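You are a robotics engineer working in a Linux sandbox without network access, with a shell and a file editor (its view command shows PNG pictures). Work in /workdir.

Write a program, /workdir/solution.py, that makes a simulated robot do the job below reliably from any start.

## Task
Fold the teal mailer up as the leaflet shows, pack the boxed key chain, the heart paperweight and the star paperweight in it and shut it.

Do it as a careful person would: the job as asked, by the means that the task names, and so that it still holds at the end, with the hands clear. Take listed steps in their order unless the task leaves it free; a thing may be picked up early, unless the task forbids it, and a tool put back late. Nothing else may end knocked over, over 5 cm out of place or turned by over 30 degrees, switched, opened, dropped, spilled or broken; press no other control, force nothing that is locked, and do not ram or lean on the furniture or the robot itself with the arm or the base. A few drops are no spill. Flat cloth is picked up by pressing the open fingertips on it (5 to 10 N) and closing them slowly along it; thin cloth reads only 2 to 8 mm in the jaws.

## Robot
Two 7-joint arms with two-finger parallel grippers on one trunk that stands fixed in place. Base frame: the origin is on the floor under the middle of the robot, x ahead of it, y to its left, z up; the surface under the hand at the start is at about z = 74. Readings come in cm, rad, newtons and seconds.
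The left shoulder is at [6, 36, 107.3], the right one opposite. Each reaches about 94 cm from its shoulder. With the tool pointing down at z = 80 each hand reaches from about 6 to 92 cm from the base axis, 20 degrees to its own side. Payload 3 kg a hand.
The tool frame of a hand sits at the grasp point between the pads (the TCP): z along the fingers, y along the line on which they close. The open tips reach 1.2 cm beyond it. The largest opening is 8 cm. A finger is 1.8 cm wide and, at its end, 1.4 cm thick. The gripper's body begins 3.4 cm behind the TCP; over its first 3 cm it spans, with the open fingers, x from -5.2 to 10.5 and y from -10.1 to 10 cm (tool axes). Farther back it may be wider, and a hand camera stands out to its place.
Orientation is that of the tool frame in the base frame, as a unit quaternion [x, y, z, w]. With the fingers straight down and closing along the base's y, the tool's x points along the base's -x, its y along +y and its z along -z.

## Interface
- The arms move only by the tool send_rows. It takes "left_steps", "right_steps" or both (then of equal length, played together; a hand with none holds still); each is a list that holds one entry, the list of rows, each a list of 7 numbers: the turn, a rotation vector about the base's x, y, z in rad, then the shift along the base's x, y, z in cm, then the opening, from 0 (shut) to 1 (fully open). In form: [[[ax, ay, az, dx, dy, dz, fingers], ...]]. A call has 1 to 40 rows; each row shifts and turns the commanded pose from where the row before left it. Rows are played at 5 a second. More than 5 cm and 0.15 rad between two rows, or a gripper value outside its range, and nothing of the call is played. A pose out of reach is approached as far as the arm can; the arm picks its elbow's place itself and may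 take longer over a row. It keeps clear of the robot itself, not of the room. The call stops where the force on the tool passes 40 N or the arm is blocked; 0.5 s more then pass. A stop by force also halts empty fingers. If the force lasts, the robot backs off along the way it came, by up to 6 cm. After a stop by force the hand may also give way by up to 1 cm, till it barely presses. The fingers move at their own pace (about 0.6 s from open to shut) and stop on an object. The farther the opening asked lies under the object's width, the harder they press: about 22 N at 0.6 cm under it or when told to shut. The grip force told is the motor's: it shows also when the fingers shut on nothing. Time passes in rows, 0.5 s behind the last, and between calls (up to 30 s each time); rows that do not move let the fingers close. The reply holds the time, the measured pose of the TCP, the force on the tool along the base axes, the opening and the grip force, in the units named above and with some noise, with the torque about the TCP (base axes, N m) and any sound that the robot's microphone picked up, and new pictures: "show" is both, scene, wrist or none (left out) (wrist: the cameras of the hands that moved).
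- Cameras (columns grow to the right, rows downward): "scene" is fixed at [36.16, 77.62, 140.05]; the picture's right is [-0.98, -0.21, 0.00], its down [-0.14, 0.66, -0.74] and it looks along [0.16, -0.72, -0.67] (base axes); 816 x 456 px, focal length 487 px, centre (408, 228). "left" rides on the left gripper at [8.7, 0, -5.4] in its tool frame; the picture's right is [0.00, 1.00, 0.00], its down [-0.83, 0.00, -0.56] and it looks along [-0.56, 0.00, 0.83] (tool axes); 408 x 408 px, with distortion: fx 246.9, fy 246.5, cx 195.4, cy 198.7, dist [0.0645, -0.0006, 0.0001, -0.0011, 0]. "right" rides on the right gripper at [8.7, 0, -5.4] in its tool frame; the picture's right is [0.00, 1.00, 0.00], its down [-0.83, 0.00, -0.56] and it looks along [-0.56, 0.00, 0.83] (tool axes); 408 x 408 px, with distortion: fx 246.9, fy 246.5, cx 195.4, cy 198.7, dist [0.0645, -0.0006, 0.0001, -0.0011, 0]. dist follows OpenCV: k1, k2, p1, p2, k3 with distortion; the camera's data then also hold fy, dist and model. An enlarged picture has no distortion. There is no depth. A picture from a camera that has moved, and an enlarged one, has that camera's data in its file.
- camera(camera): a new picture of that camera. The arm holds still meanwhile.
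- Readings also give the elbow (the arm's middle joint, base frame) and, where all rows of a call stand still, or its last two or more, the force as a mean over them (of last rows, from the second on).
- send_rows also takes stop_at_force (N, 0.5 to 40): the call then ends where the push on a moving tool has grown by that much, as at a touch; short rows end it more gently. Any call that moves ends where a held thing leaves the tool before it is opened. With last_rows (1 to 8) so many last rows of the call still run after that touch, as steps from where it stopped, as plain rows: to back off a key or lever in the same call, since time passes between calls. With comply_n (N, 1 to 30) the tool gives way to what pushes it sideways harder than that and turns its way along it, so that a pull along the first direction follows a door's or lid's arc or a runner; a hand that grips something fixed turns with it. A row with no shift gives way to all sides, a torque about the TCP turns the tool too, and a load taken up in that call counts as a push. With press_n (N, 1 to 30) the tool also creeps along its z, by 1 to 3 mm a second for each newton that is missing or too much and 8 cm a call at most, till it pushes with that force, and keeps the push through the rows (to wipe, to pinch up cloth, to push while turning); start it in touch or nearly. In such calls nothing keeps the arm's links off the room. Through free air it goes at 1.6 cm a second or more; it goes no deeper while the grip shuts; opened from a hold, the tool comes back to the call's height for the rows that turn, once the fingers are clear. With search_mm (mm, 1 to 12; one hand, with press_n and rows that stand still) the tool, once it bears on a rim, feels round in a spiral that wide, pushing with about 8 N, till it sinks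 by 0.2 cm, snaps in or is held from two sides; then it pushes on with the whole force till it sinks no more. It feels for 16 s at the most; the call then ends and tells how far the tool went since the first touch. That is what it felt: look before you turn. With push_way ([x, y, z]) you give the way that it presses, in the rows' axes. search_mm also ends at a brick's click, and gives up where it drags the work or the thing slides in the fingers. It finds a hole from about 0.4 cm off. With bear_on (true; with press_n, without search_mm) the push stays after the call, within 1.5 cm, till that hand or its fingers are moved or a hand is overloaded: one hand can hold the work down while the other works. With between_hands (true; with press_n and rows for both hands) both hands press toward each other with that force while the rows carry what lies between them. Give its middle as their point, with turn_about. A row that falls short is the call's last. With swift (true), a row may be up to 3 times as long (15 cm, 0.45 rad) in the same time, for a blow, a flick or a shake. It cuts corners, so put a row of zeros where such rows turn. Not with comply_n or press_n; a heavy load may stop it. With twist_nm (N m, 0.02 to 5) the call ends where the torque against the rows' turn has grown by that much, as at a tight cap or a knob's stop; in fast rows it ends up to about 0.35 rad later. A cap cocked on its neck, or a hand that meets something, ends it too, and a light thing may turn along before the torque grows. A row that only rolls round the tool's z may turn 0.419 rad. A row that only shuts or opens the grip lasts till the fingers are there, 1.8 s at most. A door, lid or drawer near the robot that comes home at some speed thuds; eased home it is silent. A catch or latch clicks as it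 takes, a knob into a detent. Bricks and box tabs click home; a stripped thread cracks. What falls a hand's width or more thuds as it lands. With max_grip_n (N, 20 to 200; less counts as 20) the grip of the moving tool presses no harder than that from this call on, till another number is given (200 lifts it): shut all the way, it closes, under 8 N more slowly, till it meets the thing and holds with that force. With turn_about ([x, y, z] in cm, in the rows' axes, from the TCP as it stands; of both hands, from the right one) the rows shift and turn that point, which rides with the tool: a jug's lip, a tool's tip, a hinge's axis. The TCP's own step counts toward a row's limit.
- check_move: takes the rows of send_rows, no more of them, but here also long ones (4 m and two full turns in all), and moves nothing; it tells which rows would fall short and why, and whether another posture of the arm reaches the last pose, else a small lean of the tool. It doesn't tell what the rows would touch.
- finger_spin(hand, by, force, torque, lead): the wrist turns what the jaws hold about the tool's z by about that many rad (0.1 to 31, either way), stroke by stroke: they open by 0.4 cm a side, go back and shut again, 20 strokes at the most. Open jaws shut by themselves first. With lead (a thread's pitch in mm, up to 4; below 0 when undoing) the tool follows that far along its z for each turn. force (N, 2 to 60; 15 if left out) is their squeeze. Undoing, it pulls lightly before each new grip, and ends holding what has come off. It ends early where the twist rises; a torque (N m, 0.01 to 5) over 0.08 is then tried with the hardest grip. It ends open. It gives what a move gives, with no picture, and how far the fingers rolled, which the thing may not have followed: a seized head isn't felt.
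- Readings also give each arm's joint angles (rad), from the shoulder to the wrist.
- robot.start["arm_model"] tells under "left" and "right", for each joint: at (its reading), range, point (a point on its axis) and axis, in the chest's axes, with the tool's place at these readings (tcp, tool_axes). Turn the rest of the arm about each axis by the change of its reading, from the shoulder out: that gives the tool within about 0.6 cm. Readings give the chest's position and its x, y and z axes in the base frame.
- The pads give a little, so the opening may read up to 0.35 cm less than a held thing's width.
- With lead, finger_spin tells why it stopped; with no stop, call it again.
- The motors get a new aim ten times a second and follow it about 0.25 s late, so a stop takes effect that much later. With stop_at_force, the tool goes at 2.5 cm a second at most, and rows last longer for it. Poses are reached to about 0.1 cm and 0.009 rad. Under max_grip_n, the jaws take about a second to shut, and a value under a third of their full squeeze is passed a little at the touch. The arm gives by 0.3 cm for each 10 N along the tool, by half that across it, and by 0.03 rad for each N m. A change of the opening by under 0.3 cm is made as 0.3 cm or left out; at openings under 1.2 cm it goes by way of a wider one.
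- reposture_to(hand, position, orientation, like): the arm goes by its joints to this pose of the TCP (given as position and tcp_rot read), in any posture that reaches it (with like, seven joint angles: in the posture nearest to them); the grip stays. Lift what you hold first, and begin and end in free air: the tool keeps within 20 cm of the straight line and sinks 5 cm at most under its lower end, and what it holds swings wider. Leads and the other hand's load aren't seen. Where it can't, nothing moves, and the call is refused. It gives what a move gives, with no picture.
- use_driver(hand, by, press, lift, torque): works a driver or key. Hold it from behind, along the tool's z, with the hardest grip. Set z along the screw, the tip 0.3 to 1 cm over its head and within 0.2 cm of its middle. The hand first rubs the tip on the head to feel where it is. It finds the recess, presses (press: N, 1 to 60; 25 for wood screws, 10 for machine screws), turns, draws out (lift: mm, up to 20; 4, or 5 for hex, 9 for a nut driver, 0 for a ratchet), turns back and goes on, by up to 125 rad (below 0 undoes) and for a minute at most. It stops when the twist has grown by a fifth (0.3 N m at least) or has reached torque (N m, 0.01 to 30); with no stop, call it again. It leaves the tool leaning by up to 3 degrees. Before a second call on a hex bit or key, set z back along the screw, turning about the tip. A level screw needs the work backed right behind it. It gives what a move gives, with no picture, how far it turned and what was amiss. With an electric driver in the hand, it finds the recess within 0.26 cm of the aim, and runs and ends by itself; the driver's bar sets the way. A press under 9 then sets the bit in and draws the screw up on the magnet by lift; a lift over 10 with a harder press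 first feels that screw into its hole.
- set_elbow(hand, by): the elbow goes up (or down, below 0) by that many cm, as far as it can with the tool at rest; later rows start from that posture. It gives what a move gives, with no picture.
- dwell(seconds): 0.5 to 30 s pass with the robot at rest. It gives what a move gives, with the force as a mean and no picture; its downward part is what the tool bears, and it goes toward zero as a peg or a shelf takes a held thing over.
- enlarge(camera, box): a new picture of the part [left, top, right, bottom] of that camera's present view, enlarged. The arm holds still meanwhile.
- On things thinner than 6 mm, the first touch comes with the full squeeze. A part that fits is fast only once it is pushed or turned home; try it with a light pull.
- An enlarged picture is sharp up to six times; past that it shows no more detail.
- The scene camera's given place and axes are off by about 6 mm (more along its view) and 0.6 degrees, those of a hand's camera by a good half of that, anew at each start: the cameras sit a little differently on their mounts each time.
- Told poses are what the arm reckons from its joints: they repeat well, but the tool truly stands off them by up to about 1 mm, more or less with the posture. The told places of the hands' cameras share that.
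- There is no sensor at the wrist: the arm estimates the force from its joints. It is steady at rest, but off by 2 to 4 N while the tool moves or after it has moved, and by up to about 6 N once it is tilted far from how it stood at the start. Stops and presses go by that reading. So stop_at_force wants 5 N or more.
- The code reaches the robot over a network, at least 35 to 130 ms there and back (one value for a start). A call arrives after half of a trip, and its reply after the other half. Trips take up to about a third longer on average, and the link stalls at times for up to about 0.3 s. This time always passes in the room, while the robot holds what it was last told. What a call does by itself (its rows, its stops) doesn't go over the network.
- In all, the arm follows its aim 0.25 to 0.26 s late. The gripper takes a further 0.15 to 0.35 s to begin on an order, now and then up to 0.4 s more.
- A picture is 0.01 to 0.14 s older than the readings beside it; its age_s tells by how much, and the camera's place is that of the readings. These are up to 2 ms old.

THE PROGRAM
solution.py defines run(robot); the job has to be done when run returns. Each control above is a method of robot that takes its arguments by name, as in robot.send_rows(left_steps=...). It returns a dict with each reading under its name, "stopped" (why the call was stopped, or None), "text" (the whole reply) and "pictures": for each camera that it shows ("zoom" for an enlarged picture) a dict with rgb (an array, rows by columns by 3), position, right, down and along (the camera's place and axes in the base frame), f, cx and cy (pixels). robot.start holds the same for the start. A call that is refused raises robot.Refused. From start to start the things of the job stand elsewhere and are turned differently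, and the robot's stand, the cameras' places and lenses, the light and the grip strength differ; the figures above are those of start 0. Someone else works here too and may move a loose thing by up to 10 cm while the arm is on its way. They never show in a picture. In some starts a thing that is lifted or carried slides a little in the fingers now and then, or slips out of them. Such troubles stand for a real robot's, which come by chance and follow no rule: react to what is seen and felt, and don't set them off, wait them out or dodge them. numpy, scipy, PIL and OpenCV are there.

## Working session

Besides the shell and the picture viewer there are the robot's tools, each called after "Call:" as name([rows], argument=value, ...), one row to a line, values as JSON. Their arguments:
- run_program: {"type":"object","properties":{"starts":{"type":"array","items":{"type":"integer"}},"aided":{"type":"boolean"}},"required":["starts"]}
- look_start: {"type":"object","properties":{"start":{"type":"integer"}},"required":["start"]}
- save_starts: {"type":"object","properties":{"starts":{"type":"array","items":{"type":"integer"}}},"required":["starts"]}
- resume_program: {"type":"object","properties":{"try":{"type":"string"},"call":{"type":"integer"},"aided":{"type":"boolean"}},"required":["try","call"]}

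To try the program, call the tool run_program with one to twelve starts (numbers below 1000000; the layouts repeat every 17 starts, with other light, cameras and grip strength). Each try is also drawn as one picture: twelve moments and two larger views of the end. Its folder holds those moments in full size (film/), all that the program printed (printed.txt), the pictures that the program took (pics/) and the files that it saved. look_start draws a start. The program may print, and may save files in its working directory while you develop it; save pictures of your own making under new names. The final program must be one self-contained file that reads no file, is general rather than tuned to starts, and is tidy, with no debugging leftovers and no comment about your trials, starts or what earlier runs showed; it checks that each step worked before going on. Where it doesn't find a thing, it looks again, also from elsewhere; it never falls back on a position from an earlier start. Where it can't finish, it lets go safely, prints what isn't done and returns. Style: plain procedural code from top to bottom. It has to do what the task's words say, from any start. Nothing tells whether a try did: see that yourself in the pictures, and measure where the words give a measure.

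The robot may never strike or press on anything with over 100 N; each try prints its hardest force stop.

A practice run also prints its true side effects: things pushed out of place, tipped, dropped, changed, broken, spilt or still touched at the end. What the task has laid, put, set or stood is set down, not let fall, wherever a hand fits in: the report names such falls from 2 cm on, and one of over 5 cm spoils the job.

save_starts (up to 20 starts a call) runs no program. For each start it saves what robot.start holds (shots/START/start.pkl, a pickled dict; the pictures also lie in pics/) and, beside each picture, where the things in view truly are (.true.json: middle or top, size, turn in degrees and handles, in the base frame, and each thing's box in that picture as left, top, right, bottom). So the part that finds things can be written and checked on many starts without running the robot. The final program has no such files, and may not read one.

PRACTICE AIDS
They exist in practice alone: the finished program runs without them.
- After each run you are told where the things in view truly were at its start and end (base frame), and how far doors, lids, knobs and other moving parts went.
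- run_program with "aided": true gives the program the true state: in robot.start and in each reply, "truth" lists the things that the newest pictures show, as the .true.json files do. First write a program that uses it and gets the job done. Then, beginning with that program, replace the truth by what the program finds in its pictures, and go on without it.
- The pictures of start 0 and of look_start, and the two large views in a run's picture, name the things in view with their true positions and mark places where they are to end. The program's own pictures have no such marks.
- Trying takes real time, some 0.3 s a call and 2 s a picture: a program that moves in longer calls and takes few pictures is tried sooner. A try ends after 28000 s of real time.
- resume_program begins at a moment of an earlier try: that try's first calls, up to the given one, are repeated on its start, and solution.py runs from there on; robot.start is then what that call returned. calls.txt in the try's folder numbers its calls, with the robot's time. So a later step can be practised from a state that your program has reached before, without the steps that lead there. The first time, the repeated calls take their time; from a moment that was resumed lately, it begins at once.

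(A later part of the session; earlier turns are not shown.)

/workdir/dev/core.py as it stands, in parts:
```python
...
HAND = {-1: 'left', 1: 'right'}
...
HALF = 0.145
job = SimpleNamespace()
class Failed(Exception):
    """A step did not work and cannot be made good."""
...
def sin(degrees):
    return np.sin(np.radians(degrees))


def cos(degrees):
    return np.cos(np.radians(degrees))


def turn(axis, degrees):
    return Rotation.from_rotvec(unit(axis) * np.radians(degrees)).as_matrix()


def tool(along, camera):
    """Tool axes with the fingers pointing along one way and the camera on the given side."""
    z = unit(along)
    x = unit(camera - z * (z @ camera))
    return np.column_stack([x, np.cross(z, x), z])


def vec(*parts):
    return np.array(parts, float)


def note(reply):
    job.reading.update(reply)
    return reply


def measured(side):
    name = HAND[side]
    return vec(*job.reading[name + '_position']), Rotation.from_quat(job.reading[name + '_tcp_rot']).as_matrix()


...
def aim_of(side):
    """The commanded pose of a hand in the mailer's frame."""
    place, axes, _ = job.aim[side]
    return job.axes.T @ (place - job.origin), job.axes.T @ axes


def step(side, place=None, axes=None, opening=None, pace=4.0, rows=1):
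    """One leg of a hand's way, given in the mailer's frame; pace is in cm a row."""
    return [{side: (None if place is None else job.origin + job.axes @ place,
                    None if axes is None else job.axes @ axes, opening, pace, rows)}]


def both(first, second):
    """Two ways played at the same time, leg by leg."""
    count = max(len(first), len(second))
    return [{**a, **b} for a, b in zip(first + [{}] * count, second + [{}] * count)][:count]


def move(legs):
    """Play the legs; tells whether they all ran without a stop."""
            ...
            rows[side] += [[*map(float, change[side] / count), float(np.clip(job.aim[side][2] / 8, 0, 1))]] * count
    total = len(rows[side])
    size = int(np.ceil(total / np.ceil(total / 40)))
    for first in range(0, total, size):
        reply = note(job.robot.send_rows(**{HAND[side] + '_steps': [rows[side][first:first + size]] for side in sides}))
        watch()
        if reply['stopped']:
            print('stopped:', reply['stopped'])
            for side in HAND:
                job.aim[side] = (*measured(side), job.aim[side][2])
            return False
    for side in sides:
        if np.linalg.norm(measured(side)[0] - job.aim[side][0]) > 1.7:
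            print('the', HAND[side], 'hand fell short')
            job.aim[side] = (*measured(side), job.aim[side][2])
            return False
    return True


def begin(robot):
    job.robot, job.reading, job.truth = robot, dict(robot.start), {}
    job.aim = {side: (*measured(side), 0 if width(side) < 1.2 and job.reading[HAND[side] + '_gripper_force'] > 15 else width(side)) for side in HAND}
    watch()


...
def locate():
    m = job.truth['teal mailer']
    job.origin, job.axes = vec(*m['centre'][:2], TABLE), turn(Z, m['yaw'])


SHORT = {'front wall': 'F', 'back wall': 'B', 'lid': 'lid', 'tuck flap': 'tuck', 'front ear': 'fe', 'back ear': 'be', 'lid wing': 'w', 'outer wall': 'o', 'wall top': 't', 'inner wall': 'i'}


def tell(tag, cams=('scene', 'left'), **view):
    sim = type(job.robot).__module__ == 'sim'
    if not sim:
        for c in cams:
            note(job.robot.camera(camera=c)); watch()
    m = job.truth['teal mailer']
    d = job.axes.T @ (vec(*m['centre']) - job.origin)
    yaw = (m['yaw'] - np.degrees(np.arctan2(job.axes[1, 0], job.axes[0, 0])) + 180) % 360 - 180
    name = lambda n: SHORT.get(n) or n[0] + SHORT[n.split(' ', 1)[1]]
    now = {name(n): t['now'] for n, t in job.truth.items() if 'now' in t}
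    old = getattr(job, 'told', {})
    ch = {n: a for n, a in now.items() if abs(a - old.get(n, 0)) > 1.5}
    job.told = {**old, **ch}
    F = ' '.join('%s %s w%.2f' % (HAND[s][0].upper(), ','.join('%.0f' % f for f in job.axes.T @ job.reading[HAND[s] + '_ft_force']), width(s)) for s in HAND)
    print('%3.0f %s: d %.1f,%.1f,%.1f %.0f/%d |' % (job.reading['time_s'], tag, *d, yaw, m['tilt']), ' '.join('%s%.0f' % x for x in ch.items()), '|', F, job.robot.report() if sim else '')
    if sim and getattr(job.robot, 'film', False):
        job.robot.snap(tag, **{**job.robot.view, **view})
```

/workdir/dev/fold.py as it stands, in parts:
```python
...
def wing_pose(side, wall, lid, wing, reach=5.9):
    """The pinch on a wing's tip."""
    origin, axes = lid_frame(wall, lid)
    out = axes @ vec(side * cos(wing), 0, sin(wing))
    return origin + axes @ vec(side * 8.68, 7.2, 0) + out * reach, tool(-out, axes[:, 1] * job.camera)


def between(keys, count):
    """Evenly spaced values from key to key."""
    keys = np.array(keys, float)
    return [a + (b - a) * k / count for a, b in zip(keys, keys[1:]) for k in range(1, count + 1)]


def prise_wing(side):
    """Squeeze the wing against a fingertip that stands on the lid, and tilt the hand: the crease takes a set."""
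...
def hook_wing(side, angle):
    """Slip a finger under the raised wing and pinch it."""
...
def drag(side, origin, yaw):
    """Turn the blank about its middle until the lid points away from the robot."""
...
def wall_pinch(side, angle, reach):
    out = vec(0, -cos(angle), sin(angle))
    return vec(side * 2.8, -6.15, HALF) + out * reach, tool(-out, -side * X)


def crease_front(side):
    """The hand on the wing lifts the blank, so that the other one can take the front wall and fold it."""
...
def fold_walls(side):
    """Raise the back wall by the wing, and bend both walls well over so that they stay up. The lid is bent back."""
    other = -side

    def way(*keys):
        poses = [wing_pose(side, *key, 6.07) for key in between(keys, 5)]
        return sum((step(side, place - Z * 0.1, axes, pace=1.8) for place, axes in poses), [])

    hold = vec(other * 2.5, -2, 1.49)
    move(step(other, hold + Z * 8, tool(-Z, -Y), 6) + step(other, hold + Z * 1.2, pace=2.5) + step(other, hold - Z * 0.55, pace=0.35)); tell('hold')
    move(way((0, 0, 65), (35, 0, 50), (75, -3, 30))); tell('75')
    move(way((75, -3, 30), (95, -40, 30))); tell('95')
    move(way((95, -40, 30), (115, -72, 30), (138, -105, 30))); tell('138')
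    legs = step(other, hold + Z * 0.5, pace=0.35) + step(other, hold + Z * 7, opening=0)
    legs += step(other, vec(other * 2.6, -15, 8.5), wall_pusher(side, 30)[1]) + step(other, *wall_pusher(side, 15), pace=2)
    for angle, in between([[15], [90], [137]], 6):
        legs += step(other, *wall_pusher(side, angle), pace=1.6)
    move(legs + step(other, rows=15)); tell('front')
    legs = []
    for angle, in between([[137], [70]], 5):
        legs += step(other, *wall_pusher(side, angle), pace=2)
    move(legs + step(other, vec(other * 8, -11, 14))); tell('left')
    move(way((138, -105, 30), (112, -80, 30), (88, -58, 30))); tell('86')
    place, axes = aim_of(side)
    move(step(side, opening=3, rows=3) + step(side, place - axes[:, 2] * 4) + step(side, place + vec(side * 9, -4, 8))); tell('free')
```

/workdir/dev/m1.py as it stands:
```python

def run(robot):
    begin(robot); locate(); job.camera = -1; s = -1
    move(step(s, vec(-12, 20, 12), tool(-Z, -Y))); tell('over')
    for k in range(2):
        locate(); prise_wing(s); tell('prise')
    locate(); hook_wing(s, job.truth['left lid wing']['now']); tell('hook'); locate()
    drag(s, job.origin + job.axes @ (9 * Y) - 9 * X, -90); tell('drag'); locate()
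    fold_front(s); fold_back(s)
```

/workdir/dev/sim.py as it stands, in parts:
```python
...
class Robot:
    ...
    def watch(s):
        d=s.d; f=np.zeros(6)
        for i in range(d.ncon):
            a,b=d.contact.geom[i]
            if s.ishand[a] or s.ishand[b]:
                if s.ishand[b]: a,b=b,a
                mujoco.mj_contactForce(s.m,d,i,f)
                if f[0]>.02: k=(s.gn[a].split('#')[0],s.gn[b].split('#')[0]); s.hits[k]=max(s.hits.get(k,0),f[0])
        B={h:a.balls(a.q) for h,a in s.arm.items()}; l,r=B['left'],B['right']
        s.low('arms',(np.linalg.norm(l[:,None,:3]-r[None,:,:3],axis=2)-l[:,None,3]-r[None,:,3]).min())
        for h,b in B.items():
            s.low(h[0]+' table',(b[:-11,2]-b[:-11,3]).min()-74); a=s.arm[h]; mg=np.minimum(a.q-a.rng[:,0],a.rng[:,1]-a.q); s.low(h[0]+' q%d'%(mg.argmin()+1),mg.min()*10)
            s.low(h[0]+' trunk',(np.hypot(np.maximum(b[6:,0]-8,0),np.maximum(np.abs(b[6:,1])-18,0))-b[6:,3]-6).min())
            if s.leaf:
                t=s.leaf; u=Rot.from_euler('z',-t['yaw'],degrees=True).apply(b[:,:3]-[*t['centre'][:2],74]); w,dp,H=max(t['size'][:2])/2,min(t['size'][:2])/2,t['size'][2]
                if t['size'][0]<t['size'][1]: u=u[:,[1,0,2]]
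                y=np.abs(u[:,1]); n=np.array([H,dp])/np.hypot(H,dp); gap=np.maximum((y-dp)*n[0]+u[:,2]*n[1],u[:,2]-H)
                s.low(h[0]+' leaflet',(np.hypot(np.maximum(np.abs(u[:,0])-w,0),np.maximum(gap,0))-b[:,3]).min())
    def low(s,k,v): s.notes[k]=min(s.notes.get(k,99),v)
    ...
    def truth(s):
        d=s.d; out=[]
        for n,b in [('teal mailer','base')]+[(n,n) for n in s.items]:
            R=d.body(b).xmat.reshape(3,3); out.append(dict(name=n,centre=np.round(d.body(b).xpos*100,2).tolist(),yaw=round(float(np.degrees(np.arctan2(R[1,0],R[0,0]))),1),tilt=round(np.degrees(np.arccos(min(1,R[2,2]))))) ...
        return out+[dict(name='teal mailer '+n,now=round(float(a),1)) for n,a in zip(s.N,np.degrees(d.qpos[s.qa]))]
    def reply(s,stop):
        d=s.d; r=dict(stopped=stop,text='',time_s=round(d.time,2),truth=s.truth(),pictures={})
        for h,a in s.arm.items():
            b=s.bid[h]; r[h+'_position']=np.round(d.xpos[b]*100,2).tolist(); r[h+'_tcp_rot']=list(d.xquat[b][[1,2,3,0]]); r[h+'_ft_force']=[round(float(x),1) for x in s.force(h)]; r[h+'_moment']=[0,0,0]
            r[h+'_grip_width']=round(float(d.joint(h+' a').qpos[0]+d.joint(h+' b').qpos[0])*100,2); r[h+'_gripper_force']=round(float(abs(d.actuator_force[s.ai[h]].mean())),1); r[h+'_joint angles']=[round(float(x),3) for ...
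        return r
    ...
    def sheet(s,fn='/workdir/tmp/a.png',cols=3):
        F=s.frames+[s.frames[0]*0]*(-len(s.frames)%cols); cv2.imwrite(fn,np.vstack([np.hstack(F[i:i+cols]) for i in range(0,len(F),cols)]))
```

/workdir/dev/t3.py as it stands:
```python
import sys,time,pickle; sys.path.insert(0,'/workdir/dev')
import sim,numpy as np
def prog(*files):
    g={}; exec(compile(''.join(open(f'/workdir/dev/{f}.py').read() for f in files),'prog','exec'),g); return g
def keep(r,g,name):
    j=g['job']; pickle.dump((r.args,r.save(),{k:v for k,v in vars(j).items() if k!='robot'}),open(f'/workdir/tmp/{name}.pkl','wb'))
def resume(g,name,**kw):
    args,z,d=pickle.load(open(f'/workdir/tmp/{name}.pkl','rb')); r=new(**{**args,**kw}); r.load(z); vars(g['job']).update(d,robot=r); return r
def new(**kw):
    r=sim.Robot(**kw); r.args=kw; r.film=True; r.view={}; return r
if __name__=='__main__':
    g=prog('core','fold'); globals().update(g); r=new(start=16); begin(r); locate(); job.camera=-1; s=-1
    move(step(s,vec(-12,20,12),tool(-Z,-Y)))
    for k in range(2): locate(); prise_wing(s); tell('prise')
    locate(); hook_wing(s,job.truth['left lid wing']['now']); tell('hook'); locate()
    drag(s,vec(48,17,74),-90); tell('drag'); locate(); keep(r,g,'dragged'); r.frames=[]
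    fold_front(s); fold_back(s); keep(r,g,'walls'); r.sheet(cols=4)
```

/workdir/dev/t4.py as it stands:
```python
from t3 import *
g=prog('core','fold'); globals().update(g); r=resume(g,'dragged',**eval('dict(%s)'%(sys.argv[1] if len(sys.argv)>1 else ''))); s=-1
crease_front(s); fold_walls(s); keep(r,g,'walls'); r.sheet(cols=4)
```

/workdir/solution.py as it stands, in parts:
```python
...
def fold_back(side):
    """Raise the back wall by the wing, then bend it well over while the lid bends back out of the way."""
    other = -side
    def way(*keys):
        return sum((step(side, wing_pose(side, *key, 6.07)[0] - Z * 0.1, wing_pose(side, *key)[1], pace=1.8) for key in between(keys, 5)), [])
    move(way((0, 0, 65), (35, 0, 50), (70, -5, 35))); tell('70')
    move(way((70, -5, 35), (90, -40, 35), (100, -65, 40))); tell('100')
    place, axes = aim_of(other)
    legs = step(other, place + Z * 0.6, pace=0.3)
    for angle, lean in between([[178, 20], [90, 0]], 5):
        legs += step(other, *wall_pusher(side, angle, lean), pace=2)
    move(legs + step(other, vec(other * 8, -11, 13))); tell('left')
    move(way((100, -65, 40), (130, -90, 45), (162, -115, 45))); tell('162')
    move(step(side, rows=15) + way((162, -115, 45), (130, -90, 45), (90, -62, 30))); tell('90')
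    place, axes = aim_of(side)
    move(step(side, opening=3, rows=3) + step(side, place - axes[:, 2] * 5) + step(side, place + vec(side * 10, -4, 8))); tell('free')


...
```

```bash
cd /workdir/dev
python - <<'E'
s=open('fold.py').read()
i=s.index("    move(legs + step(other, vec(other * 8, -11, 14)))")
s=s[:i]+'''    move(legs + step(other, vec(other * 8, -11, 14))); tell('left')
    move(way((138, -105, 30), (112, -80, 30), (88, -58, 30))); tell('88')
    hold_front(other); tell('holds')
    move(way((88, -58, 30), (92, 18, 20), (90, 0, -28), (88, -5, 3))); tell('upright')
    place, axes = aim_of(side)
    move(step(side, opening=4, rows=3) + step(side, place - axes[:, 2] * 5)); tell('free')


def front_grip(side):
    return vec(side * 6.6, -6.15, 6.4), turn(Y, side * 14) @ tool(-Z, side * X)


def hold_front(side):
    """Pinch the front wall near its end and press the box on the table."""
    place, axes = front_grip(side)
    move(step(side, place + vec(0, -1, 6), axes, 5) + step(side, place - Y * 0.6, pace=2) + step(side, place, opening=0, rows=5)
         + step(side, place - Z * 0.45, pace=0.25))
'''
open('fold.py','w').write(s)
open('sides.py','w').write('''

def ear_pusher(side, end, angle, wall, axes, height, reach=3.9):
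    """Shut fingers against the outer face of an ear; end is -1 for the front one."""
    up, inward = vec(0, end * cos(wall), sin(wall)), vec(0, -end * sin(wall), cos(wall))
    out, normal = side * X * cos(angle) + inward * sin(angle), side * X * sin(angle) - inward * cos(angle)
    thickness = np.abs(normal @ axes) @ (0.9, 1.5, 0)
    return vec(side * 9.5, end * 6.15, HALF) + up * height + out * reach + normal * (HALF + thickness), axes


def fold_front_ear(side):
    axes = turn(Y, side * 12) @ tool(-Z, -Y)
    place, _ = ear_pusher(side, -1, -20, 90, axes, 5.3)
    move(step(side, place + Z * 6, axes, 0) + step(side, place, pace=2)); tell('ear ready')
    legs = []
    for angle, in between([[-20], [162]], 10):
        legs += step(side, *ear_pusher(side, -1, angle, 90, axes, 5.3), pace=2)
    move(legs + step(side, rows=12)); tell('ear in')
    legs = []
    for angle, in between([[162], [85]], 4):
        legs += step(side, *ear_pusher(side, -1, angle, 90, axes, 5.3), pace=2)
    move(legs + step(side, vec(side * 16, -1, 10))); tell('ear free')


def fold_back_ear(side):
    def pose(angle, wall, height, reach, outward, forward, roll):
        axes = turn(X, forward) @ turn(Y, side * outward) @ tool(-Z, side * X * cos(roll) - Y * sin(roll))
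        return ear_pusher(side, 1, angle, wall, axes, height, reach)

    keys = [(-15, 84, 4, 5.2, 33, 0, 0), (35, 90, 4, 4.8, 30, 0, 15), (90, 88, 5.2, 3.9, 14, 5, 80), (125, 80, 5.3, 3.9, 10, 8, 90), (165, 68, 5.3, 3.9, 10, 8, 90)]
    place, axes = pose(*keys[0])
    move(step(side, place + vec(side * 6, -3, 4), axes, 0) + step(side, place + side * X * 4) + step(side, place, pace=2)); tell('ear ready')
    for a, b in zip(keys, keys[1:]):
        move(sum((step(side, *pose(*key), pace=2) for key in between([a, b], 4)), [])); tell('ear %d' % b[0])
    move(step(side, rows=8))
    move(sum((step(side, *pose(*key), pace=2) for key in between([keys[-1], keys[-2], (85, 80, 5.3, 3.9, 10, 8, 90)], 3)), []) + step(side, vec(side * 14, 1, 11))); tell('ear free')
''')
open('t5.py','w').write('''from t3 import *
g=prog('core','fold','sides'); globals().update(g); r=resume(g,'walls',**eval('dict(%s)'%(sys.argv[1] if len(sys.argv)>1 else ''))); s=-1
fold_front_ear(s); fold_back_ear(s); keep(r,g,'ears'); r.sheet(cols=4)
''')
s=open('sim.py').read()
s=s.replace("""            s.low(h[0]+' trunk',(np.hypot(np.maximum(b[6:,0]-8,0),np.maximum(np.abs(b[6:,1])-18,0))-b[6:,3]-6).min())\n""","")
open('sim.py','w').write(s)
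E
python t4.py | tail -5; python t5.py
```

```text
 68 left: d 0.3,0.1,0.1 2/0 | F78 lfe-3 rfe-3 | L -2,2,7 w0.27 R 0,0,0 w-0.32 
 70 88: d 0.4,0.0,0.1 1/0 | B84 lid-54 lbe-5 lw29 rbe-5 | L 0,0,0 w0.27 R 0,0,0 w-0.32 
 75 holds: d 0.4,-0.2,0.2 1/0 | F90 B82 lid-51 | L -0,0,0 w0.27 R 0,-2,14 w0.27 
 81 upright: d 0.4,-0.1,0.2 2/0 | B84 lid-1 lw2 | L 0,0,-1 w0.27 R -0,-0,12 w0.27 R.palm>lid:10 [l q2 0.4]
 82 free: d 0.4,-0.1,0.2 2/0 | B76 | L 0,0,0 w4.00 R -0,-0,12 w0.27 
 86 ear ready: d 0.4,-0.1,0.2 2/0 |  | L 0,0,0 w-0.32 R -0,-0,11 w0.27 [l q4 1.0]
 91 ear in: d 0.6,0.1,0.2 -0/0 | B72 lfe160 | L -1,1,0 w-0.33 R 1,0,10 w0.27 L.shank>l front ear:1 [arms 2.5]
 93 ear free: d 0.6,0.1,0.2 -0/0 | lfe95 | L 0,0,0 w-0.32 R 1,1,10 w0.27 
 97 ear ready: d 0.6,0.2,0.1 -1/0 | lid-3 lbe4 | L 0,0,0 w-0.33 R 1,1,9 w0.27 L.shank>l back ear:2
 98 ear 35: d 0.5,-0.0,0.2 1/0 | B90 lfe93 lbe30 lw0 | L -1,1,-0 w-0.33 R 1,0,9 w0.27 L.shank>l back ear:1
100 ear 90: d 0.5,-0.0,0.1 1/0 | B74 lbe84 | L -1,0,0 w-0.33 R 1,0,9 w0.27 
102 ear 125: d 0.5,0.1,0.1 0/0 | B68 lbe114 | L -1,0,-0 w-0.33 R 1,0,8 w0.27 
103 ear 165: d 0.6,0.1,0.1 -0/0 | B48 lbe150 | L -1,-0,1 w-0.33 R 1,1,8 w0.27 [arms 1.6]
108 ear free: d 0.6,0.1,0.1 -0/0 | B59 lfe91 lbe89 | L 0,0,0 w-0.32 R 1,1,7 w0.27 [arms 1.6]
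```

View /workdir/tmp/a.png

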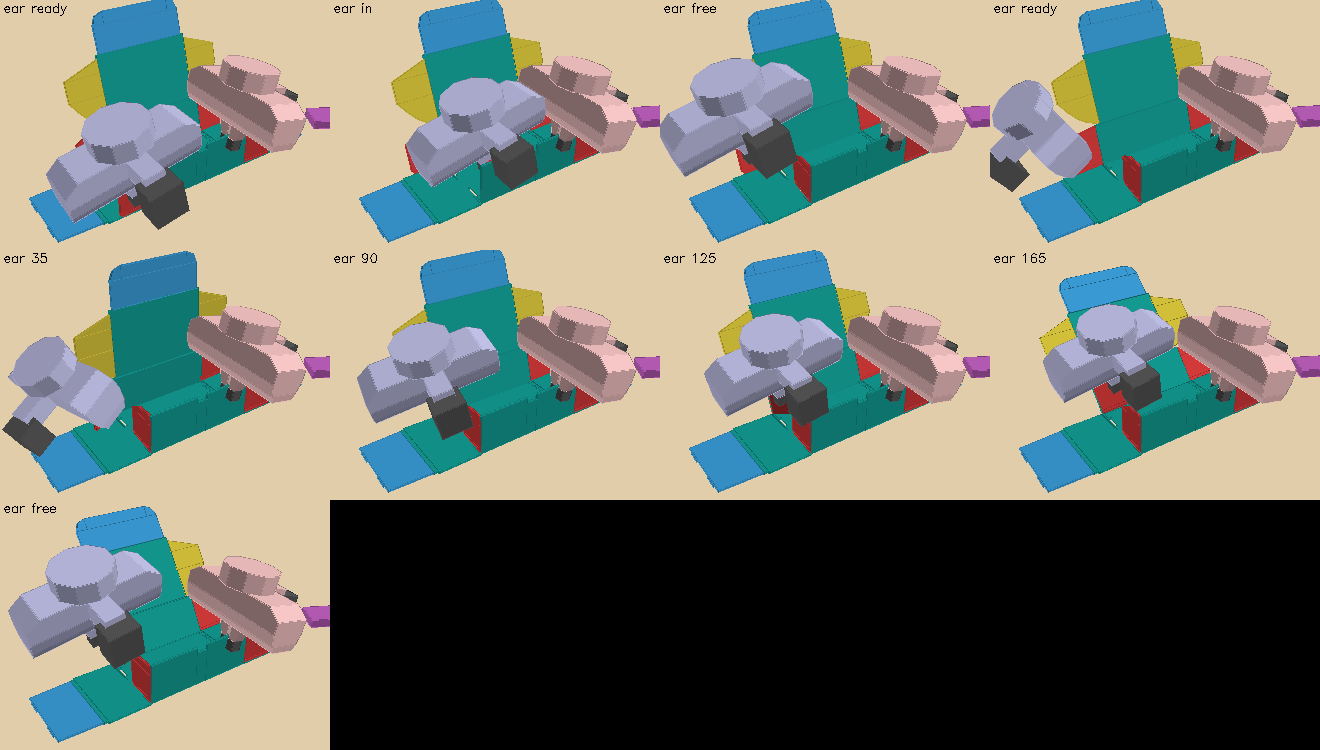

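```bash
cd /workdir/dev; python - <<'E'
s=open('fold.py').read()
s=s.replace("(88, -58, 30), (92, 18, 20), (90, 0, -28), (88, -5, 3)","(88, -58, 30), (80, 21, 25), (84, 0, -28), (88, -5, 3)")
open('fold.py','w').write(s)
s=open('sides.py').read()
s+='''

def raise_back(side):
    """Take the wing again and stand the back wall up."""
    place, axes = wing_pose(side, 64, -8, 3, 5.5)
    move(step(side, place - axes[:, 2] * 7 - Y * 5, axes, 8) + step(side, place - axes[:, 2] * 4) + step(side, place, pace=2)); tell('round wing')
    legs = step(side, opening=0, rows=4)
    for key in between([(64, -8, 3), (92, -3, 0)], 5):
        legs += step(side, *wing_pose(side, *key, 5.5), pace=1.5)
    move(legs + step(side, *wing_pose(side, 85, -3, 0, 5.5), pace=0.5)); tell('up')
    place, axes = aim_of(side)
    move(step(side, opening=4, rows=3) + step(side, place - axes[:, 2] * 4)); tell('stands')


def side_hand(side, x, z, lean, offset):
    """Jaws along the box's length, leaning outward; (x, z) is where the fingertips' line is, offset cm outward of their middle."""
    axes = turn(Y, side * lean) @ tool(-Z, -Y)
    return vec(side * x, -0.5, z) - axes[:, 2] * 1.2 - turn(Y, side * lean) @ X * side * offset, axes


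def raise_side(side):
    """Tip the box a little, get a finger under the side's end and swing it up."""
    other = -side
    place, axes = front_grip(other)
    pivot, tip = vec(other * 9.8, 0, 0), turn(Y, other * 6.5)

    def under(angle, lean):
        return side_hand(side, 9.82 + 14.9 * cos(angle) - 2.2 * sin(lean), HALF + 14.9 * sin(angle) - 2.2 * cos(lean), lean, 3.25)

    ready, lean = under(11, 30)
    move(step(side, ready + vec(side * 3.5, 0, 6), lean, 6.5))
    move(step(other, pivot + tip @ (place - pivot), tip @ axes, pace=0.3) + step(side, ready + side * X * 3, pace=2) + step(side, ready, pace=1)); tell('under')
    move(both(step(side, *under(17, 30), rows=4), step(other, place - Z * 0.5, axes, rows=4))); tell('down')
    legs = []
    for key in between([(17, 30), (55, 28), (95, 0)], 6):
        legs += step(side, *under(*key), pace=2.5)
    move(legs + step(side, rows=8)); tell('upright')
    legs = []
    for key in between([(95, 0), (45, 15)], 4):
        legs += step(side, *under(*key))
    place, axes = under(45, 15)
    move(legs + step(side, place + Z * 4) + step(side, place + vec(side * 9, 0, 4), opening=3.3)); tell('let go')


def roll_side(side):
    """Bend the inner wall over with the inner finger while the outer finger backs the outer wall; then squeeze."""
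    def bend(x, z, lean):
        return step(side, *side_hand(side, x, z, lean, -3.05), pace=1.2)

    move(bend(21, 10.5, 15) + bend(14, 11.5, 15) + bend(9.5, 11.8, 15)); tell('90')
    move(bend(7.3, 11.3, 15) + bend(5.9, 9.8, 15)); tell('150')
    move(bend(5.3, 8, 15)); tell('180')
    move(bend(5.3, 6, 8) + bend(5.3, 3.6, 0)); tell('240')
    legs = []
    for opening in (2.7, 2.1, 1.5, 1.0):
        legs += step(side, *side_hand(side, 9.97, 3.6, 0, opening / 2), opening, rows=2)
    move(legs + step(side, opening=0, rows=4)); tell('squeezed')
    move(step(side, *side_hand(side, 9.97, 2.7, 0, 0.47), pace=0.2)); tell('pressed')
    move(step(side, opening=2.5, rows=4) + step(side, vec(side * 9.5, -0.5, 12))); tell('open')
'''
open('sides.py','w').write(s)
open('t6.py','w').write('''from t3 import *
g=prog('core','fold','sides'); globals().update(g); r=resume(g,'ears',**eval('dict(%s)'%(sys.argv[1] if len(sys.argv)>1 else ''))); s=-1
r.view=dict(eye=(-22,-48,22),at=(-8,0,7),f=430)
raise_back(s); raise_side(s); keep(r,g,'raised'); roll_side(s); keep(r,g,'side1'); r.sheet(cols=4)
''')
E
python t4.py | tail -2; python t5.py | tail -1; python t6.py
```

```text
 81 upright: d 0.4,-0.2,0.2 1/1 | lid-0 lw2 | L 2,1,-1 w0.27 R -0,-2,12 w0.27 [l q2 0.3]
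 82 free: d 0.4,-0.2,0.2 1/0 | B76 | L 0,0,0 w4.00 R -0,-1,12 w0.27 
108 ear free: d 0.6,0.1,0.1 -1/0 | B60 lid-4 lbe88 | L 0,0,0 w-0.32 R 1,-1,7 w0.27 [arms 1.6]
111 round wing: d 0.6,0.1,0.1 -1/0 | lfe90 | L 0,0,0 w8.00 R 1,-1,7 w0.27 [l q1 0.1]
114 up: d 0.7,0.1,0.2 -1/0 | B86 lbe86 | L -1,0,-1 w0.27 R 1,-0,7 w0.27 [l q1 1.2]
116 stands: d 0.7,0.1,0.1 -1/0 | B75 | L 0,0,0 w4.00 R 1,-0,6 w0.27 
122 under: d 0.8,-0.0,1.2 0/4 | B73 rt2 | L 0,0,0 w6.50 R -1,-0,1 w0.27 
123 down: d 0.7,0.0,0.1 -0/0 | lbe84 lo9 lt6 li6 rt0 | L -1,0,-0 w6.52 R 5,-0,7 w0.27 
128 upright: d 0.7,0.0,0.1 -0/0 | B71 lbe89 lo87 lt8 | L -0,0,1 w6.51 R 4,-0,7 w0.27 [arms 1.7]
130 let go: d 0.7,0.0,0.1 -0/0 | lo47 lt1 li1 | L 0,0,0 w3.30 R 4,-0,6 w0.27 
133 90: d 0.7,0.0,0.1 -0/0 | lo86 lt5 li4 | L -0,0,0 w3.29 R 4,-0,6 w0.27 L.shank>l inner wall:8
134 150: d 0.7,0.0,0.1 -0/0 | lbe94 lo90 lt34 li24 | L -1,-0,3 w3.30 R 3,-1,6 w0.27 
136 180: d 0.7,0.0,0.1 -0/0 | lbe97 lt52 li40 | L -2,-0,7 w3.31 R 4,-0,6 w0.27 
137 240: d 0.7,-0.0,0.1 -0/0 | lbe89 lt30 li112 | L 12,-0,30 w3.62 R 5,-1,6 w0.27 [arms 2.3]
140 squeezed: d 0.1,0.0,0.1 1/0 | lid-2 lt36 li126 | L 17,-3,10 w1.94 R -10,2,5 w0.27 [arms 2.4]
142 pressed: d 0.1,0.0,0.1 1/0 | lt40 | L 13,-3,32 w1.66 R -10,2,5 w0.27 [arms 2.9]
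144 open: d 0.4,-0.0,0.1 1/0 | lbe87 lo52 lt24 li76 | L 0,0,0 w2.50 R -2,0,5 w0.27 L.palm>l wall top:6 [arms 2.9]
```

View /workdir/tmp/a.png

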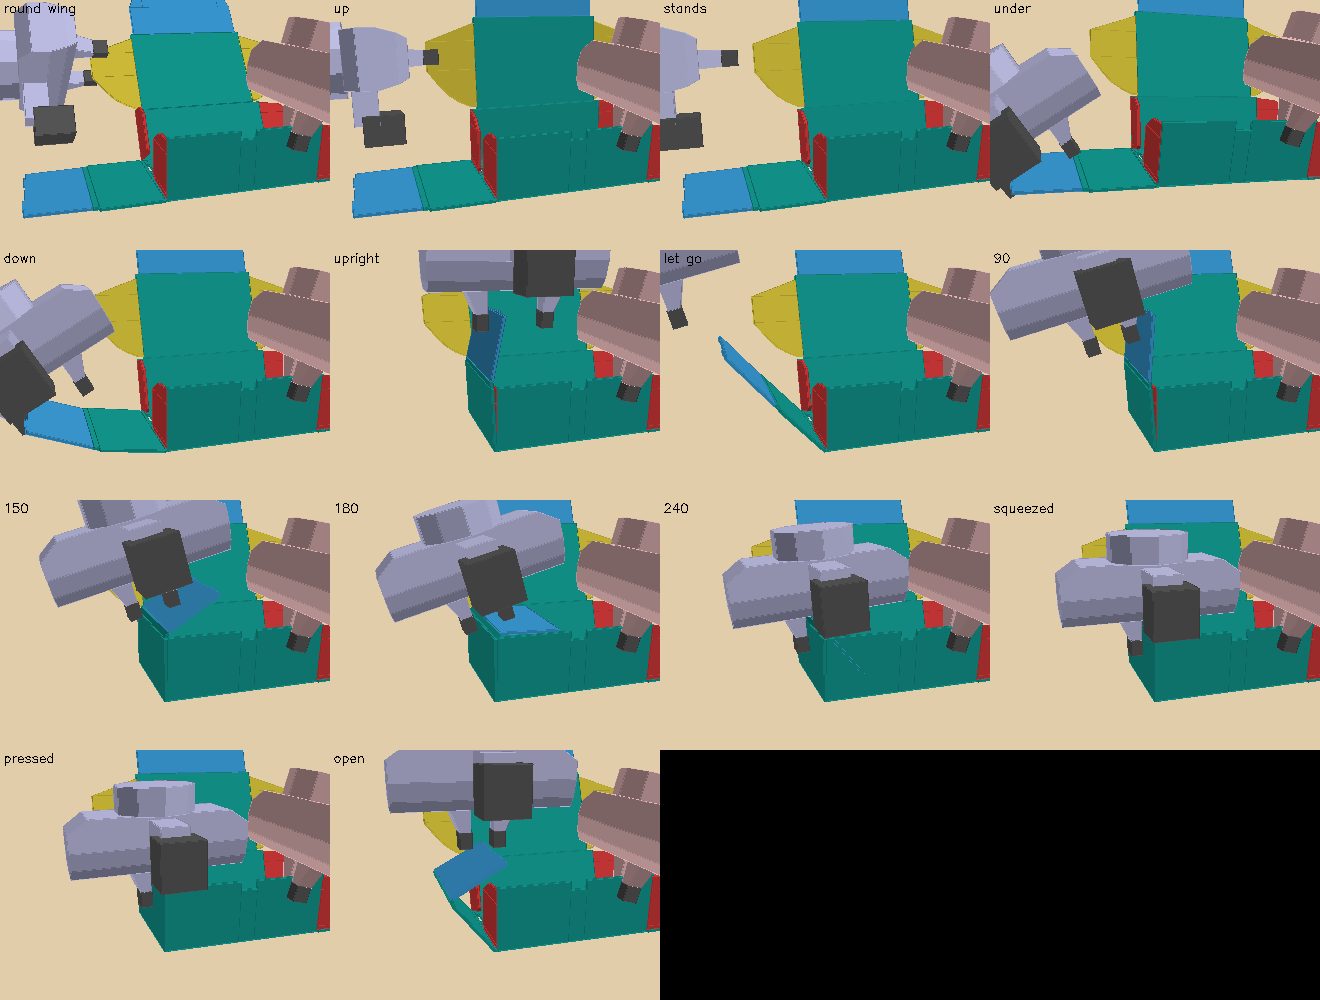

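```bash
cd /workdir/dev; python - <<'E'
s=open('sides.py').read()
s=s.replace("    place, axes = front_grip(other)\n","    place, axes = aim_of(other)\n").replace("pivot + tip @ (place - pivot), tip @ axes","pivot + tip @ (place + Z * 0.4 - pivot), tip @ axes").replace("step(other, place - Z * 0.5, axes, rows=4)","step(other, place, axes, rows=4)")
open('sides.py','w').write(s)
s=open('core.py').read()
s=s.replace('''SHORT = {''','''def relocate():
    m = job.truth['teal mailer']
    job.origin = job.origin + job.axes @ X * (job.axes.T @ (vec(*m['centre']) - job.origin))[0]


SHORT = {''')
s=s.replace("def tell(tag, cams=('scene', 'left'), **view):","def tell(tag, cams=('scene',), **view):")
s=s.replace("print('%3.0f %s: d","print('#%d' % getattr(job, 'calls', 0), '%3.0f %s: d")
s=s.replace("def note(reply):\n","def note(reply):\n    job.calls = getattr(job, 'calls', 0) + 1\n")
open('core.py','w').write(s)
open('m1.py','w').write('''

def run(robot):
    begin(robot); locate(); job.camera = -1; s = -1
    move(step(s, vec(-12, 20, 12), tool(-Z, -Y))); tell('over')
    for k in range(2):
        locate(); prise_wing(s); tell('prise', ('scene', 'left'))
    locate(); hook_wing(s, job.truth['left lid wing']['now']); tell('hook'); locate()
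    drag(s, vec(48, 17, 74), -90); tell('drag'); locate()
    crease_front(s); fold_walls(s); relocate()
    fold_front_ear(s); fold_back_ear(s); raise_back(s); relocate(); raise_side(s); roll_side(s)
''')
E
cat core.py fold.py sides.py m1.py > ../solution.py; cd ..; python -c "import solution"
```

```text
(no output)
```

Call:
run_program(starts=[16], aided=true)

```text
start 16: the program ran to its end; ended at 150 s after 99 calls; force stops 2, the hardest at 40 N; side effects: mailer front is still touched; picture: runs/032_start16/film.png
truly, at the start (base frame, cm): teal mailer middle [47.7, 18.1, 74.1], turned -97.0 degrees; boxed key chain middle [43.9, -17.2, 74.8], turned -28.0 degrees; teal mailer inside top [48.1, 18.1, 74.3], turned -97.0 degrees; heart paperweight middle [59.8, -3.9, 74.8], turned 58.0 degrees; star paperweight middle [68.2, -5.8, 74.8], turned -126.0 degrees; teal mailer left back ear middle [58.7, 29.2, 74.1], turned to 0.0 degrees (shut 90.0, open 0.0); teal mailer back wall middle [57.4, 17.0, 74.1], turned to -0.0 degrees (shut 90.0, open 0.0); teal mailer left lid wing middle [68.3, 27.2, 74.1], turned to 0.0 degrees (shut 90.0, open 0.0); teal mailer left outer wall middle [49.2, 31.5, 74.1], turned to 0.0 degrees (shut 90.0, open 0.0); teal mailer lid middle [67.0, 15.8, 74.1], turned to -0.0 degrees (shut 90.0, open 0.0); teal mailer left wall top middle [49.7, 35.5, 74.1], turned to 0.0 degrees (shut 90.0, open 0.0); teal mailer left inner wall middle [50.2, 39.4, 74.1], turned to 0.0 degrees (shut 90.0, open 0.0); teal mailer tuck flap middle [76.2, 14.7, 74.1], turned to -0.0 degrees (shut 90.0, open 0.0); teal mailer left front ear middle [39.5, 31.4, 74.1], turned to -0.0 degrees (shut 90.0, open 0.0); teal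 mailer right back ear middle [55.8, 4.8, 74.1], turned to 0.0 degrees (shut 90.0, open 0.0); teal mailer right lid wing middle [65.6, 4.5, 74.1], turned to 0.0 degrees (shut 90.0, open 0.0)
truly, at the end (base frame, cm): teal mailer middle [43.2, 13.0, 75.9], turned -76.0 degrees; teal mailer inside top [43.6, 13.1, 76.0], turned -76.0 degrees; star paperweight middle [68.2, -5.8, 74.8], turned -126.0 degrees; teal mailer front wall middle [34.9, 10.9, 80.1], turned to 26.3 degrees (shut 90.0, open 0.0); teal mailer right front ear middle [38.0, -1.0, 80.1], turned to 0.7 degrees (shut 90.0, open 0.0); teal mailer right outer wall middle [46.5, -0.1, 75.9], turned to 0.2 degrees (shut 90.0, open 0.0); teal mailer left back ear middle [49.4, 27.2, 74.5], turned to -0.2 degrees (shut 90.0, open 0.0); teal mailer back wall middle [52.5, 15.3, 74.5], turned to 21.2 degrees (shut 90.0, open 0.0); teal mailer left outer wall middle [40.0, 26.1, 75.9], turned to -0.0 degrees (shut 90.0, open 0.0); teal mailer left wall top middle [39.0, 30.0, 75.9], turned to 0.5 degrees (shut 90.0, open 0.0); teal mailer left front ear middle [32.0, 22.8, 80.1], turned to 0.6 degrees (shut 90.0, open 0.0); teal mailer left lid wing middle [58.9, 28.7, 76.1], turned to -2.4 degrees (shut 90.0, open 0.0); teal mailer left inner wall middle [38.1, 33.8, 76.0], turned to 0.6 degrees (shut 90.0, open 0.0); teal mailer lid middle [61.6, 17.6, 76.3], turned to 9.3 degrees (shut 90.0, open 0.0); teal mailer right lid wing middle [64.4, 6.5, 76.3], turned to 1.0 degrees (shut 90.0, open 0.0); teal mailer tuck flap middle [70.4, 19.8, 78.6], turned to 0.8 degrees (shut 90.0, open 0.0)
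truly, parts that move: teal mailer left back ear turns from 90 (shut) to 0 (open) degrees: 0 at the start, -0.2 to 0.3 on the way, -0.2 at the end; teal mailer back wall turns from 90 (shut) to 0 (open) degrees: -0 at the start, -0.7 to 66 on the way, 21.2 at the end; teal mailer left lid wing turns from 90 (shut) to 0 (open) degrees: 0 at the start, -4.1 to 64.2 on the way, -2.4 at the end; teal mailer left outer wall turns from 90 (shut) to 0 (open) degrees: 0 at the start, -0.1 to 2.2 on the way, -0 at the end; teal mailer lid turns from 90 (shut) to 0 (open) degrees: -0 at the start, -8.9 to 24.2 on the way, 9.3 at the end; teal mailer left wall top turns from 90 (shut) to 0 (open) degrees: 0 at the start, 0 to 2.1 on the way, 0.5 at the end; teal mailer left inner wall turns from 90 (shut) to 0 (open) degrees: 0 at the start, 0 to 2.1 on the way, 0.6 at the end; teal mailer tuck flap turns from 90 (shut) to 0 (open) degrees: -0 at the start, -0 to 1 on the way, 0.8 at the end
ft: d 0.4,-2.3,0.3 2/1 |  | L -0,1,0 w0.23 R 1,-0,-0 w0.00 
#45  75 88: d 0.4,-2.3,0.3 2/1 | B27 lw22 lid-2 | L 1,0,-0 w0.23 R 1,0,0 w0.00 
#47  80 holds: d 0.4,-2.3,0.3 2/1 |  | L 1,-1,0 w0.23 R -1,-1,-0 w0.00 
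#49  86 upright: d 3.3,-1.9,2.5 8/9 | B52 lw-4 lo2 lid24 lt2 li2 F26 | L -1,1,2 w0.23 R 0,0,0 w0.00 
#51  88 free: d 4.2,-5.1,0.2 17/0 | B27 lw4 lo0 lid11 | L -1,1,2 w4.03 R 0,-0,-0 w0.00 
#53  92 ear ready: d 0.0,-5.1,0.2 17/0 |  | L -0,0,0 w0.00 R 0,-1,-0 w0.00 
the left hand fell short
#55  94 ear in: d 0.0,-5.1,0.2 17/0 |  | L 0,-0,-1 w0.00 R 1,-0,-1 w0.00 
the left hand fell short
#57  95 ear free: d 0.0,-5.1,0.2 17/0 |  | L 0,-0,-1 w0.00 R 1,-0,-1 w0.00 
#59  99 ear ready: d -0.1,-4.7,1.9 14/16 | B21 lw-2 | L 2,1,-0 w0.00 R 1,-1,-0 w0.00 
#61 101 ear 35: d -0.1,-4.7,1.9 14/16 |  | L 0,-1,-1 w0.00 R 0,-0,-0 w0.00 
#63 103 ear 90: d -0.1,-4.7,1.9 14/16 |  | L -0,-1,1 w0.00 R 1,-0,-0 w0.00 
#65 105 ear 125: d -0.1,-4.7,1.9 14/16 |  | L -1,-1,-1 w0.00 R 0,-0,-0 w0.00 
the left hand fell short
#67 106 ear 165: d -0.1,-4.7,1.9 14/16 |  | L -1,-0,-1 w0.00 R 0,0,-0 w0.00 
the left hand fell short
#70 109 ear free: d -0.1,-4.7,1.9 14/16 |  | L -1,-0,-1 w0.00 R 0,0,-0 w0.00 
#72 112 round wing: d -0.1,-4.7,1.9 14/16 |  | L -0,1,2 w7.97 R 0,0,-0 w0.00 
#74 117 up: d -0.1,-4.7,1.9 14/16 |  | L -1,-0,3 w0.00 R 1,-0,0 w0.00 
#76 119 stands: d -0.1,-4.7,1.9 14/16 |  | L -1,-0,2 w4.00 R 0,0,0 w0.00 
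#79 125 under: d 0.0,-4.6,2.2 14/19 |  | L -1,-0,0 w6.50 R -1,-1,-1 w0.00 
#81 126 down: d 0.0,-4.7,1.9 14/17 |  | L 1,1,-1 w6.50 R 0,-0,-0 w0.00 
stopped: stopped in row 13 (right hand): the force on the tool passed its limit at 40 N (the readings are from after the stop) (hand on the other arm); the commanded pose is now the measured one
#83 131 upright: d 0.0,-4.7,1.9 14/16 |  | L 0,-1,1 w6.50 R 2,-0,-0 w1.01 
#85 133 let go: d 0.0,-4.7,1.9 14/16 |  | L -0,1,-0 w3.29 R 1,1,-0 w0.00 
#87 137 90: d 0.0,-4.7,1.9 14/16 |  | L -0,-0,-1 w3.29 R -1,1,-0 w0.00 
#89 138 150: d 0.0,-4.7,1.9 14/16 |  | L -0,-0,0 w3.29 R 0,-0,-0 w0.00 
#91 139 180: d 0.0,-4.7,1.9 14/16 |  | L 0,-1,1 w3.29 R 0,0,-0 w0.00 
the left hand fell short
#93 140 240: d 0.0,-4.7,1.9 14/16 |  | L -0,-1,0 w3.29 R 0,-0,-0 w0.00 
the left hand fell short
#95 142 squeezed: d 0.0,-4.7,1.9 14/16 |  | L -0,-1,0 w2.70 R 0,0,-0 w0.00 
the left hand fell short
#97 147 pressed: d 0.0,-4.7,1.9 14/16 |  | L 1,0,-0 w0.00 R 0,-0,-0 w0.00 
#99 150 open: d 0.0,-4.7,1.9 14/16 | lt0 | L -0,-2,-1 w2.50 R 1,0,-0 w0.00
```

```bash
cd /workdir; head -22 runs/032_start16/printed.txt | cut -c1-260; grep -n -i "short\|other arm\|keeps" runs/032_start16/calls.txt | cut -c1-300 | head; sed -n 16,36p runs/032_start16/calls.txt | cut -c1-200; ls runs/032_start16/pics | head -30 | tr '\n' ' '
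```

```text
#2   2 over: d 0.0,0.0,0.1 0/0 |  | L 1,-1,2 w7.99 R 1,-1,-0 w7.99 
#10  14 prise: d 0.7,-0.2,0.2 -1/0 | lw14 | L -1,-2,1 w7.24 R 1,-1,0 w7.99 
#18  28 prise: d 0.5,-0.0,0.2 -1/0 | lw22 | L -2,-2,0 w7.24 R 1,-1,0 w7.99 
#21  34 hook: d 0.1,0.1,0.1 0/0 | lw64 | L 1,1,-0 w0.23 R 1,-0,0 w7.99 
#23  36 drag: d -0.1,-0.1,0.2 0/0 |  | L 2,0,3 w0.23 R 1,-1,0 w7.99 
#26  42 lowered: d 0.0,0.2,1.4 0/7 | B3 lid4 | L -0,0,4 w0.23 R 0,-1,-2 w4.01 
#28  44 pinched: d 0.1,-0.0,0.6 0/4 | lid0 F45 | L 1,-4,4 w0.23 R 1,4,-1 w0.25 
#30  48 released: d 0.1,0.1,0.2 0/0 | B-0 F35 | L 1,-1,4 w0.23 R 1,1,-2 w3.96 
#32  52 hold: d 0.1,0.1,0.1 0/0 |  | L 1,0,3 w0.23 R 6,-4,13 w5.98 
stopped: stopped in row 4 (right hand): the force on the tool passed its limit at 40 N (the readings are from after the stop); the commanded pose is now the measured one
#34  54 75: d 0.2,0.3,0.2 1/0 | B9 lw59 lid4 | L -2,-1,1 w0.23 R 1,-2,1 w5.96 
#36  57 95: d 0.4,-2.3,0.3 2/1 | B66 lw30 lid-9 F33 | L -2,5,-0 w0.25 R 2,-5,5 w5.94 
#38  60 138: d 0.4,-2.3,0.3 2/1 | B43 lw24 lid-4 | L -5,9,6 w0.23 R 3,-6,4 w5.92 
#41  70 front: d 0.4,-2.3,0.3 2/1 | B36 lid0 | L -1,0,2 w0.23 R 1,-1,0 w0.00 
#43  72 left: d 0.4,-2.3,0.3 2/1 |  | L -0,1,0 w0.23 R 1,-0,-0 w0.00 
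#45  75 88: d 0.4,-2.3,0.3 2/1 | B27 lw22 lid-2 | L 1,0,-0 w0.23 R 1,0,0 w0.00 
#47  80 holds: d 0.4,-2.3,0.3 2/1 |  | L 1,-1,0 w0.23 R -1,-1,-0 w0.00 
#49  86 upright: d 3.3,-1.9,2.5 8/9 | B52 lw-4 lo2 lid24 lt2 li2 F26 | L -1,1,2 w0.23 R 0,0,0 w0.00 
#51  88 free: d 4.2,-5.1,0.2 17/0 | B27 lw4 lo0 lid11 | L -1,1,2 w4.03 R 0,-0,-0 w0.00 
#53  92 ear ready: d 0.0,-5.1,0.2 17/0 |  | L -0,0,0 w0.00 R 0,-1,-0 w0.00 
the left hand fell short
#55  94 ear in: d 0.0,-5.1,0.2 17/0 |  | L 0,-0,-1 w0.00 R 1,-0,-1 w0.00 
16 28.4 s send_rows
17 28.5 s camera
18 28.6 s camera
19 32.1 s send_rows
20 34.5 s send_rows
21 34.6 s camera
22 35.8 s send_rows
23 36.0 s camera
24 39.4 s send_rows
25 42.0 s send_rows
26 42.1 s camera
27 44.0 s send_rows
28 44.1 s camera
29 47.7 s send_rows
30 47.9 s camera
31 52.5 s send_rows
32 52.6 s camera
33 53.9 s send_rows
34 54.0 s camera
35 57.1 s send_rows
36 57.2 s camera
000_left.json 000_left.png 000_right.json 000_right.png 000_scene.json 000_scene.png 002_scene.json 002_scene.png 011_scene.json 011_scene.png 012_left.json 012_left.png 021_scene.json 021_scene.png 022_left.json 022_left.png 026_scene.json 026_scene.png 028_scene.json 028_scene.png 032_scene.json 032_scene.png 034_scene.json 034_scene.png 036_scene.json 036_scene.png 038_scene.json 038_scene.png 040_scene.json 040_scene.png 
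```

```bash
cd /workdir/dev
python - <<'E'
s=open('fold.py').read()
a=s.index("    legs = []\n    for angle, in between([[52], [84], [60]], 4):")
b=s.index("def front_grip")
s=s[:a]+'''    legs = []
    for angle, in between([[52], [122]], 9):
        legs += step(other, *wall_pinch(side, angle, 6.5))
    move(legs + step(other, rows=18)); tell('122')
    legs = []
    for angle, in between([[122], [75]], 6):
        legs += step(other, *wall_pinch(side, angle, 6.5))
    place, _ = wall_pinch(side, 75, 6.5)
    move(legs + step(other, opening=4, rows=3) + step(other, place + vec(0, -1, 5))); tell('released')


def fold_back(side):
    """Raise the back wall by the wing and bend it well over, so that it stays up."""
    def way(*keys):
        poses = [wing_pose(side, *key, 6.07) for key in between(keys, 5)]
        return sum((step(side, place - Z * 0.1, axes, pace=1.8) for place, axes in poses), [])

    move(way((0, 0, 65), (35, 0, 50))); tell('35')
    move(way((35, 0, 50), (75, -3, 30))); tell('75')
    move(way((75, -3, 30), (95, -40, 30))); tell('95')
    move(way((95, -40, 30), (115, -72, 30), (141, -105, 30)) + step(side, rows=18)); tell('138')
    move(way((141, -105, 30), (112, -80, 30), (88, -58, 30))); tell('88')
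    move(way((88, -58, 30), (80, 21, 25), (84, 0, -28), (88, -5, 3))); tell('upright')
    place, axes = aim_of(side)
    move(step(side, opening=4, rows=3) + step(side, place - axes[:, 2] * 5)); tell('free')


'''+s[b:]
s=s.replace("place + vec(0, -1, 6), axes, 5) + step(side, place - Y * 0.6, pace=2)","place + vec(0, -1.5, 6), axes, 6) + step(side, place - Y * 1.5, pace=2)")
open('fold.py','w').write(s)
s=open('t4.py').read().replace("fold_walls(s)","hold_front(-s); tell('holds'); fold_back(s)"); open('t4.py','w').write(s)
s=open('m1.py').read().replace("fold_walls(s)","hold_front(-s); tell('holds'); fold_back(s)"); open('m1.py','w').write(s)
s=open('core.py').read()
s=s.replace("""            for side in HAND:
                job.aim[side] = (*measured(side), job.aim[side][2])
            return False""","""            for side in HAND:
                job.aim[side] = (*measured(side), job.aim[side][2])
            tell('STOP'); raise Failed('stop')""")
s=s.replace("""            print('the', HAND[side], 'hand fell short')
            job.aim[side] = (*measured(side), job.aim[side][2])
            return False""","""            print('the', HAND[side], 'hand fell short', reply['text'][:300])
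            job.aim[side] = (*measured(side), job.aim[side][2])
            tell('SHORT'); raise Failed('short')""")
open('core.py','w').write(s)
E
python t4.py
```

```text
#2  38 lowered: d -0.0,0.1,1.3 0/7 | F2 B4 lid3 | L -1,-0,4 w0.27 R -0,-0,-0 w4.01 R.shank>front wall:0
#3  40 pinched: d -0.0,-0.2,0.6 0/3 | F46 lid-0 | L -0,-6,4 w0.27 R -1,4,0 w0.28 R.shank>front wall:4
#4  46 122: d 0.1,0.2,0.5 0/4 | F120 | L -0,3,4 w0.27 R 1,-5,1 w0.27 [arms 2.8]
#5  48 released: d 0.0,0.0,0.2 0/0 | F69 B-0 | L 0,-1,3 w0.27 R 0,0,0 w4.00 
#6  52 holds: d -0.0,-0.1,0.2 0/0 | F90 | L 1,-2,3 w0.27 R -1,-1,15 w0.27 
#7  53 35: d -0.0,-0.1,0.7 0/5 | F95 B19 lid13 lw51 | L -2,3,1 w0.27 R -1,-1,15 w0.27 
#8  56 75: d 0.0,-0.1,0.2 0/1 | F91 B70 lid2 lw31 | L -2,2,0 w0.27 R -0,-1,14 w0.27 
#9  58 95: d -0.0,-0.1,0.1 0/0 | B87 lid-28 | L -4,4,6 w0.28 R -0,-1,13 w0.27 
#10  64 138: d -0.0,-0.1,0.1 0/0 | B138 lid-103 lbe-30 lw29 rbe-29 | L -6,2,7 w0.27 R -0,-1,12 w0.27 
#11  66 88: d 0.0,-0.0,0.1 -0/0 | B87 lid-57 lbe-11 rbe-11 | L -2,0,1 w0.27 R -0,-1,11 w0.27 
#12  72 upright: d 0.1,0.0,0.2 -0/0 | lid-4 lw4 | L -1,1,-1 w0.27 R -0,-1,10 w0.27 [l q2 0.3]
#13  74 free: d 0.1,0.0,0.1 -0/0 | B78 | L 0,0,0 w4.00 R -0,-1,10 w0.27 
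```

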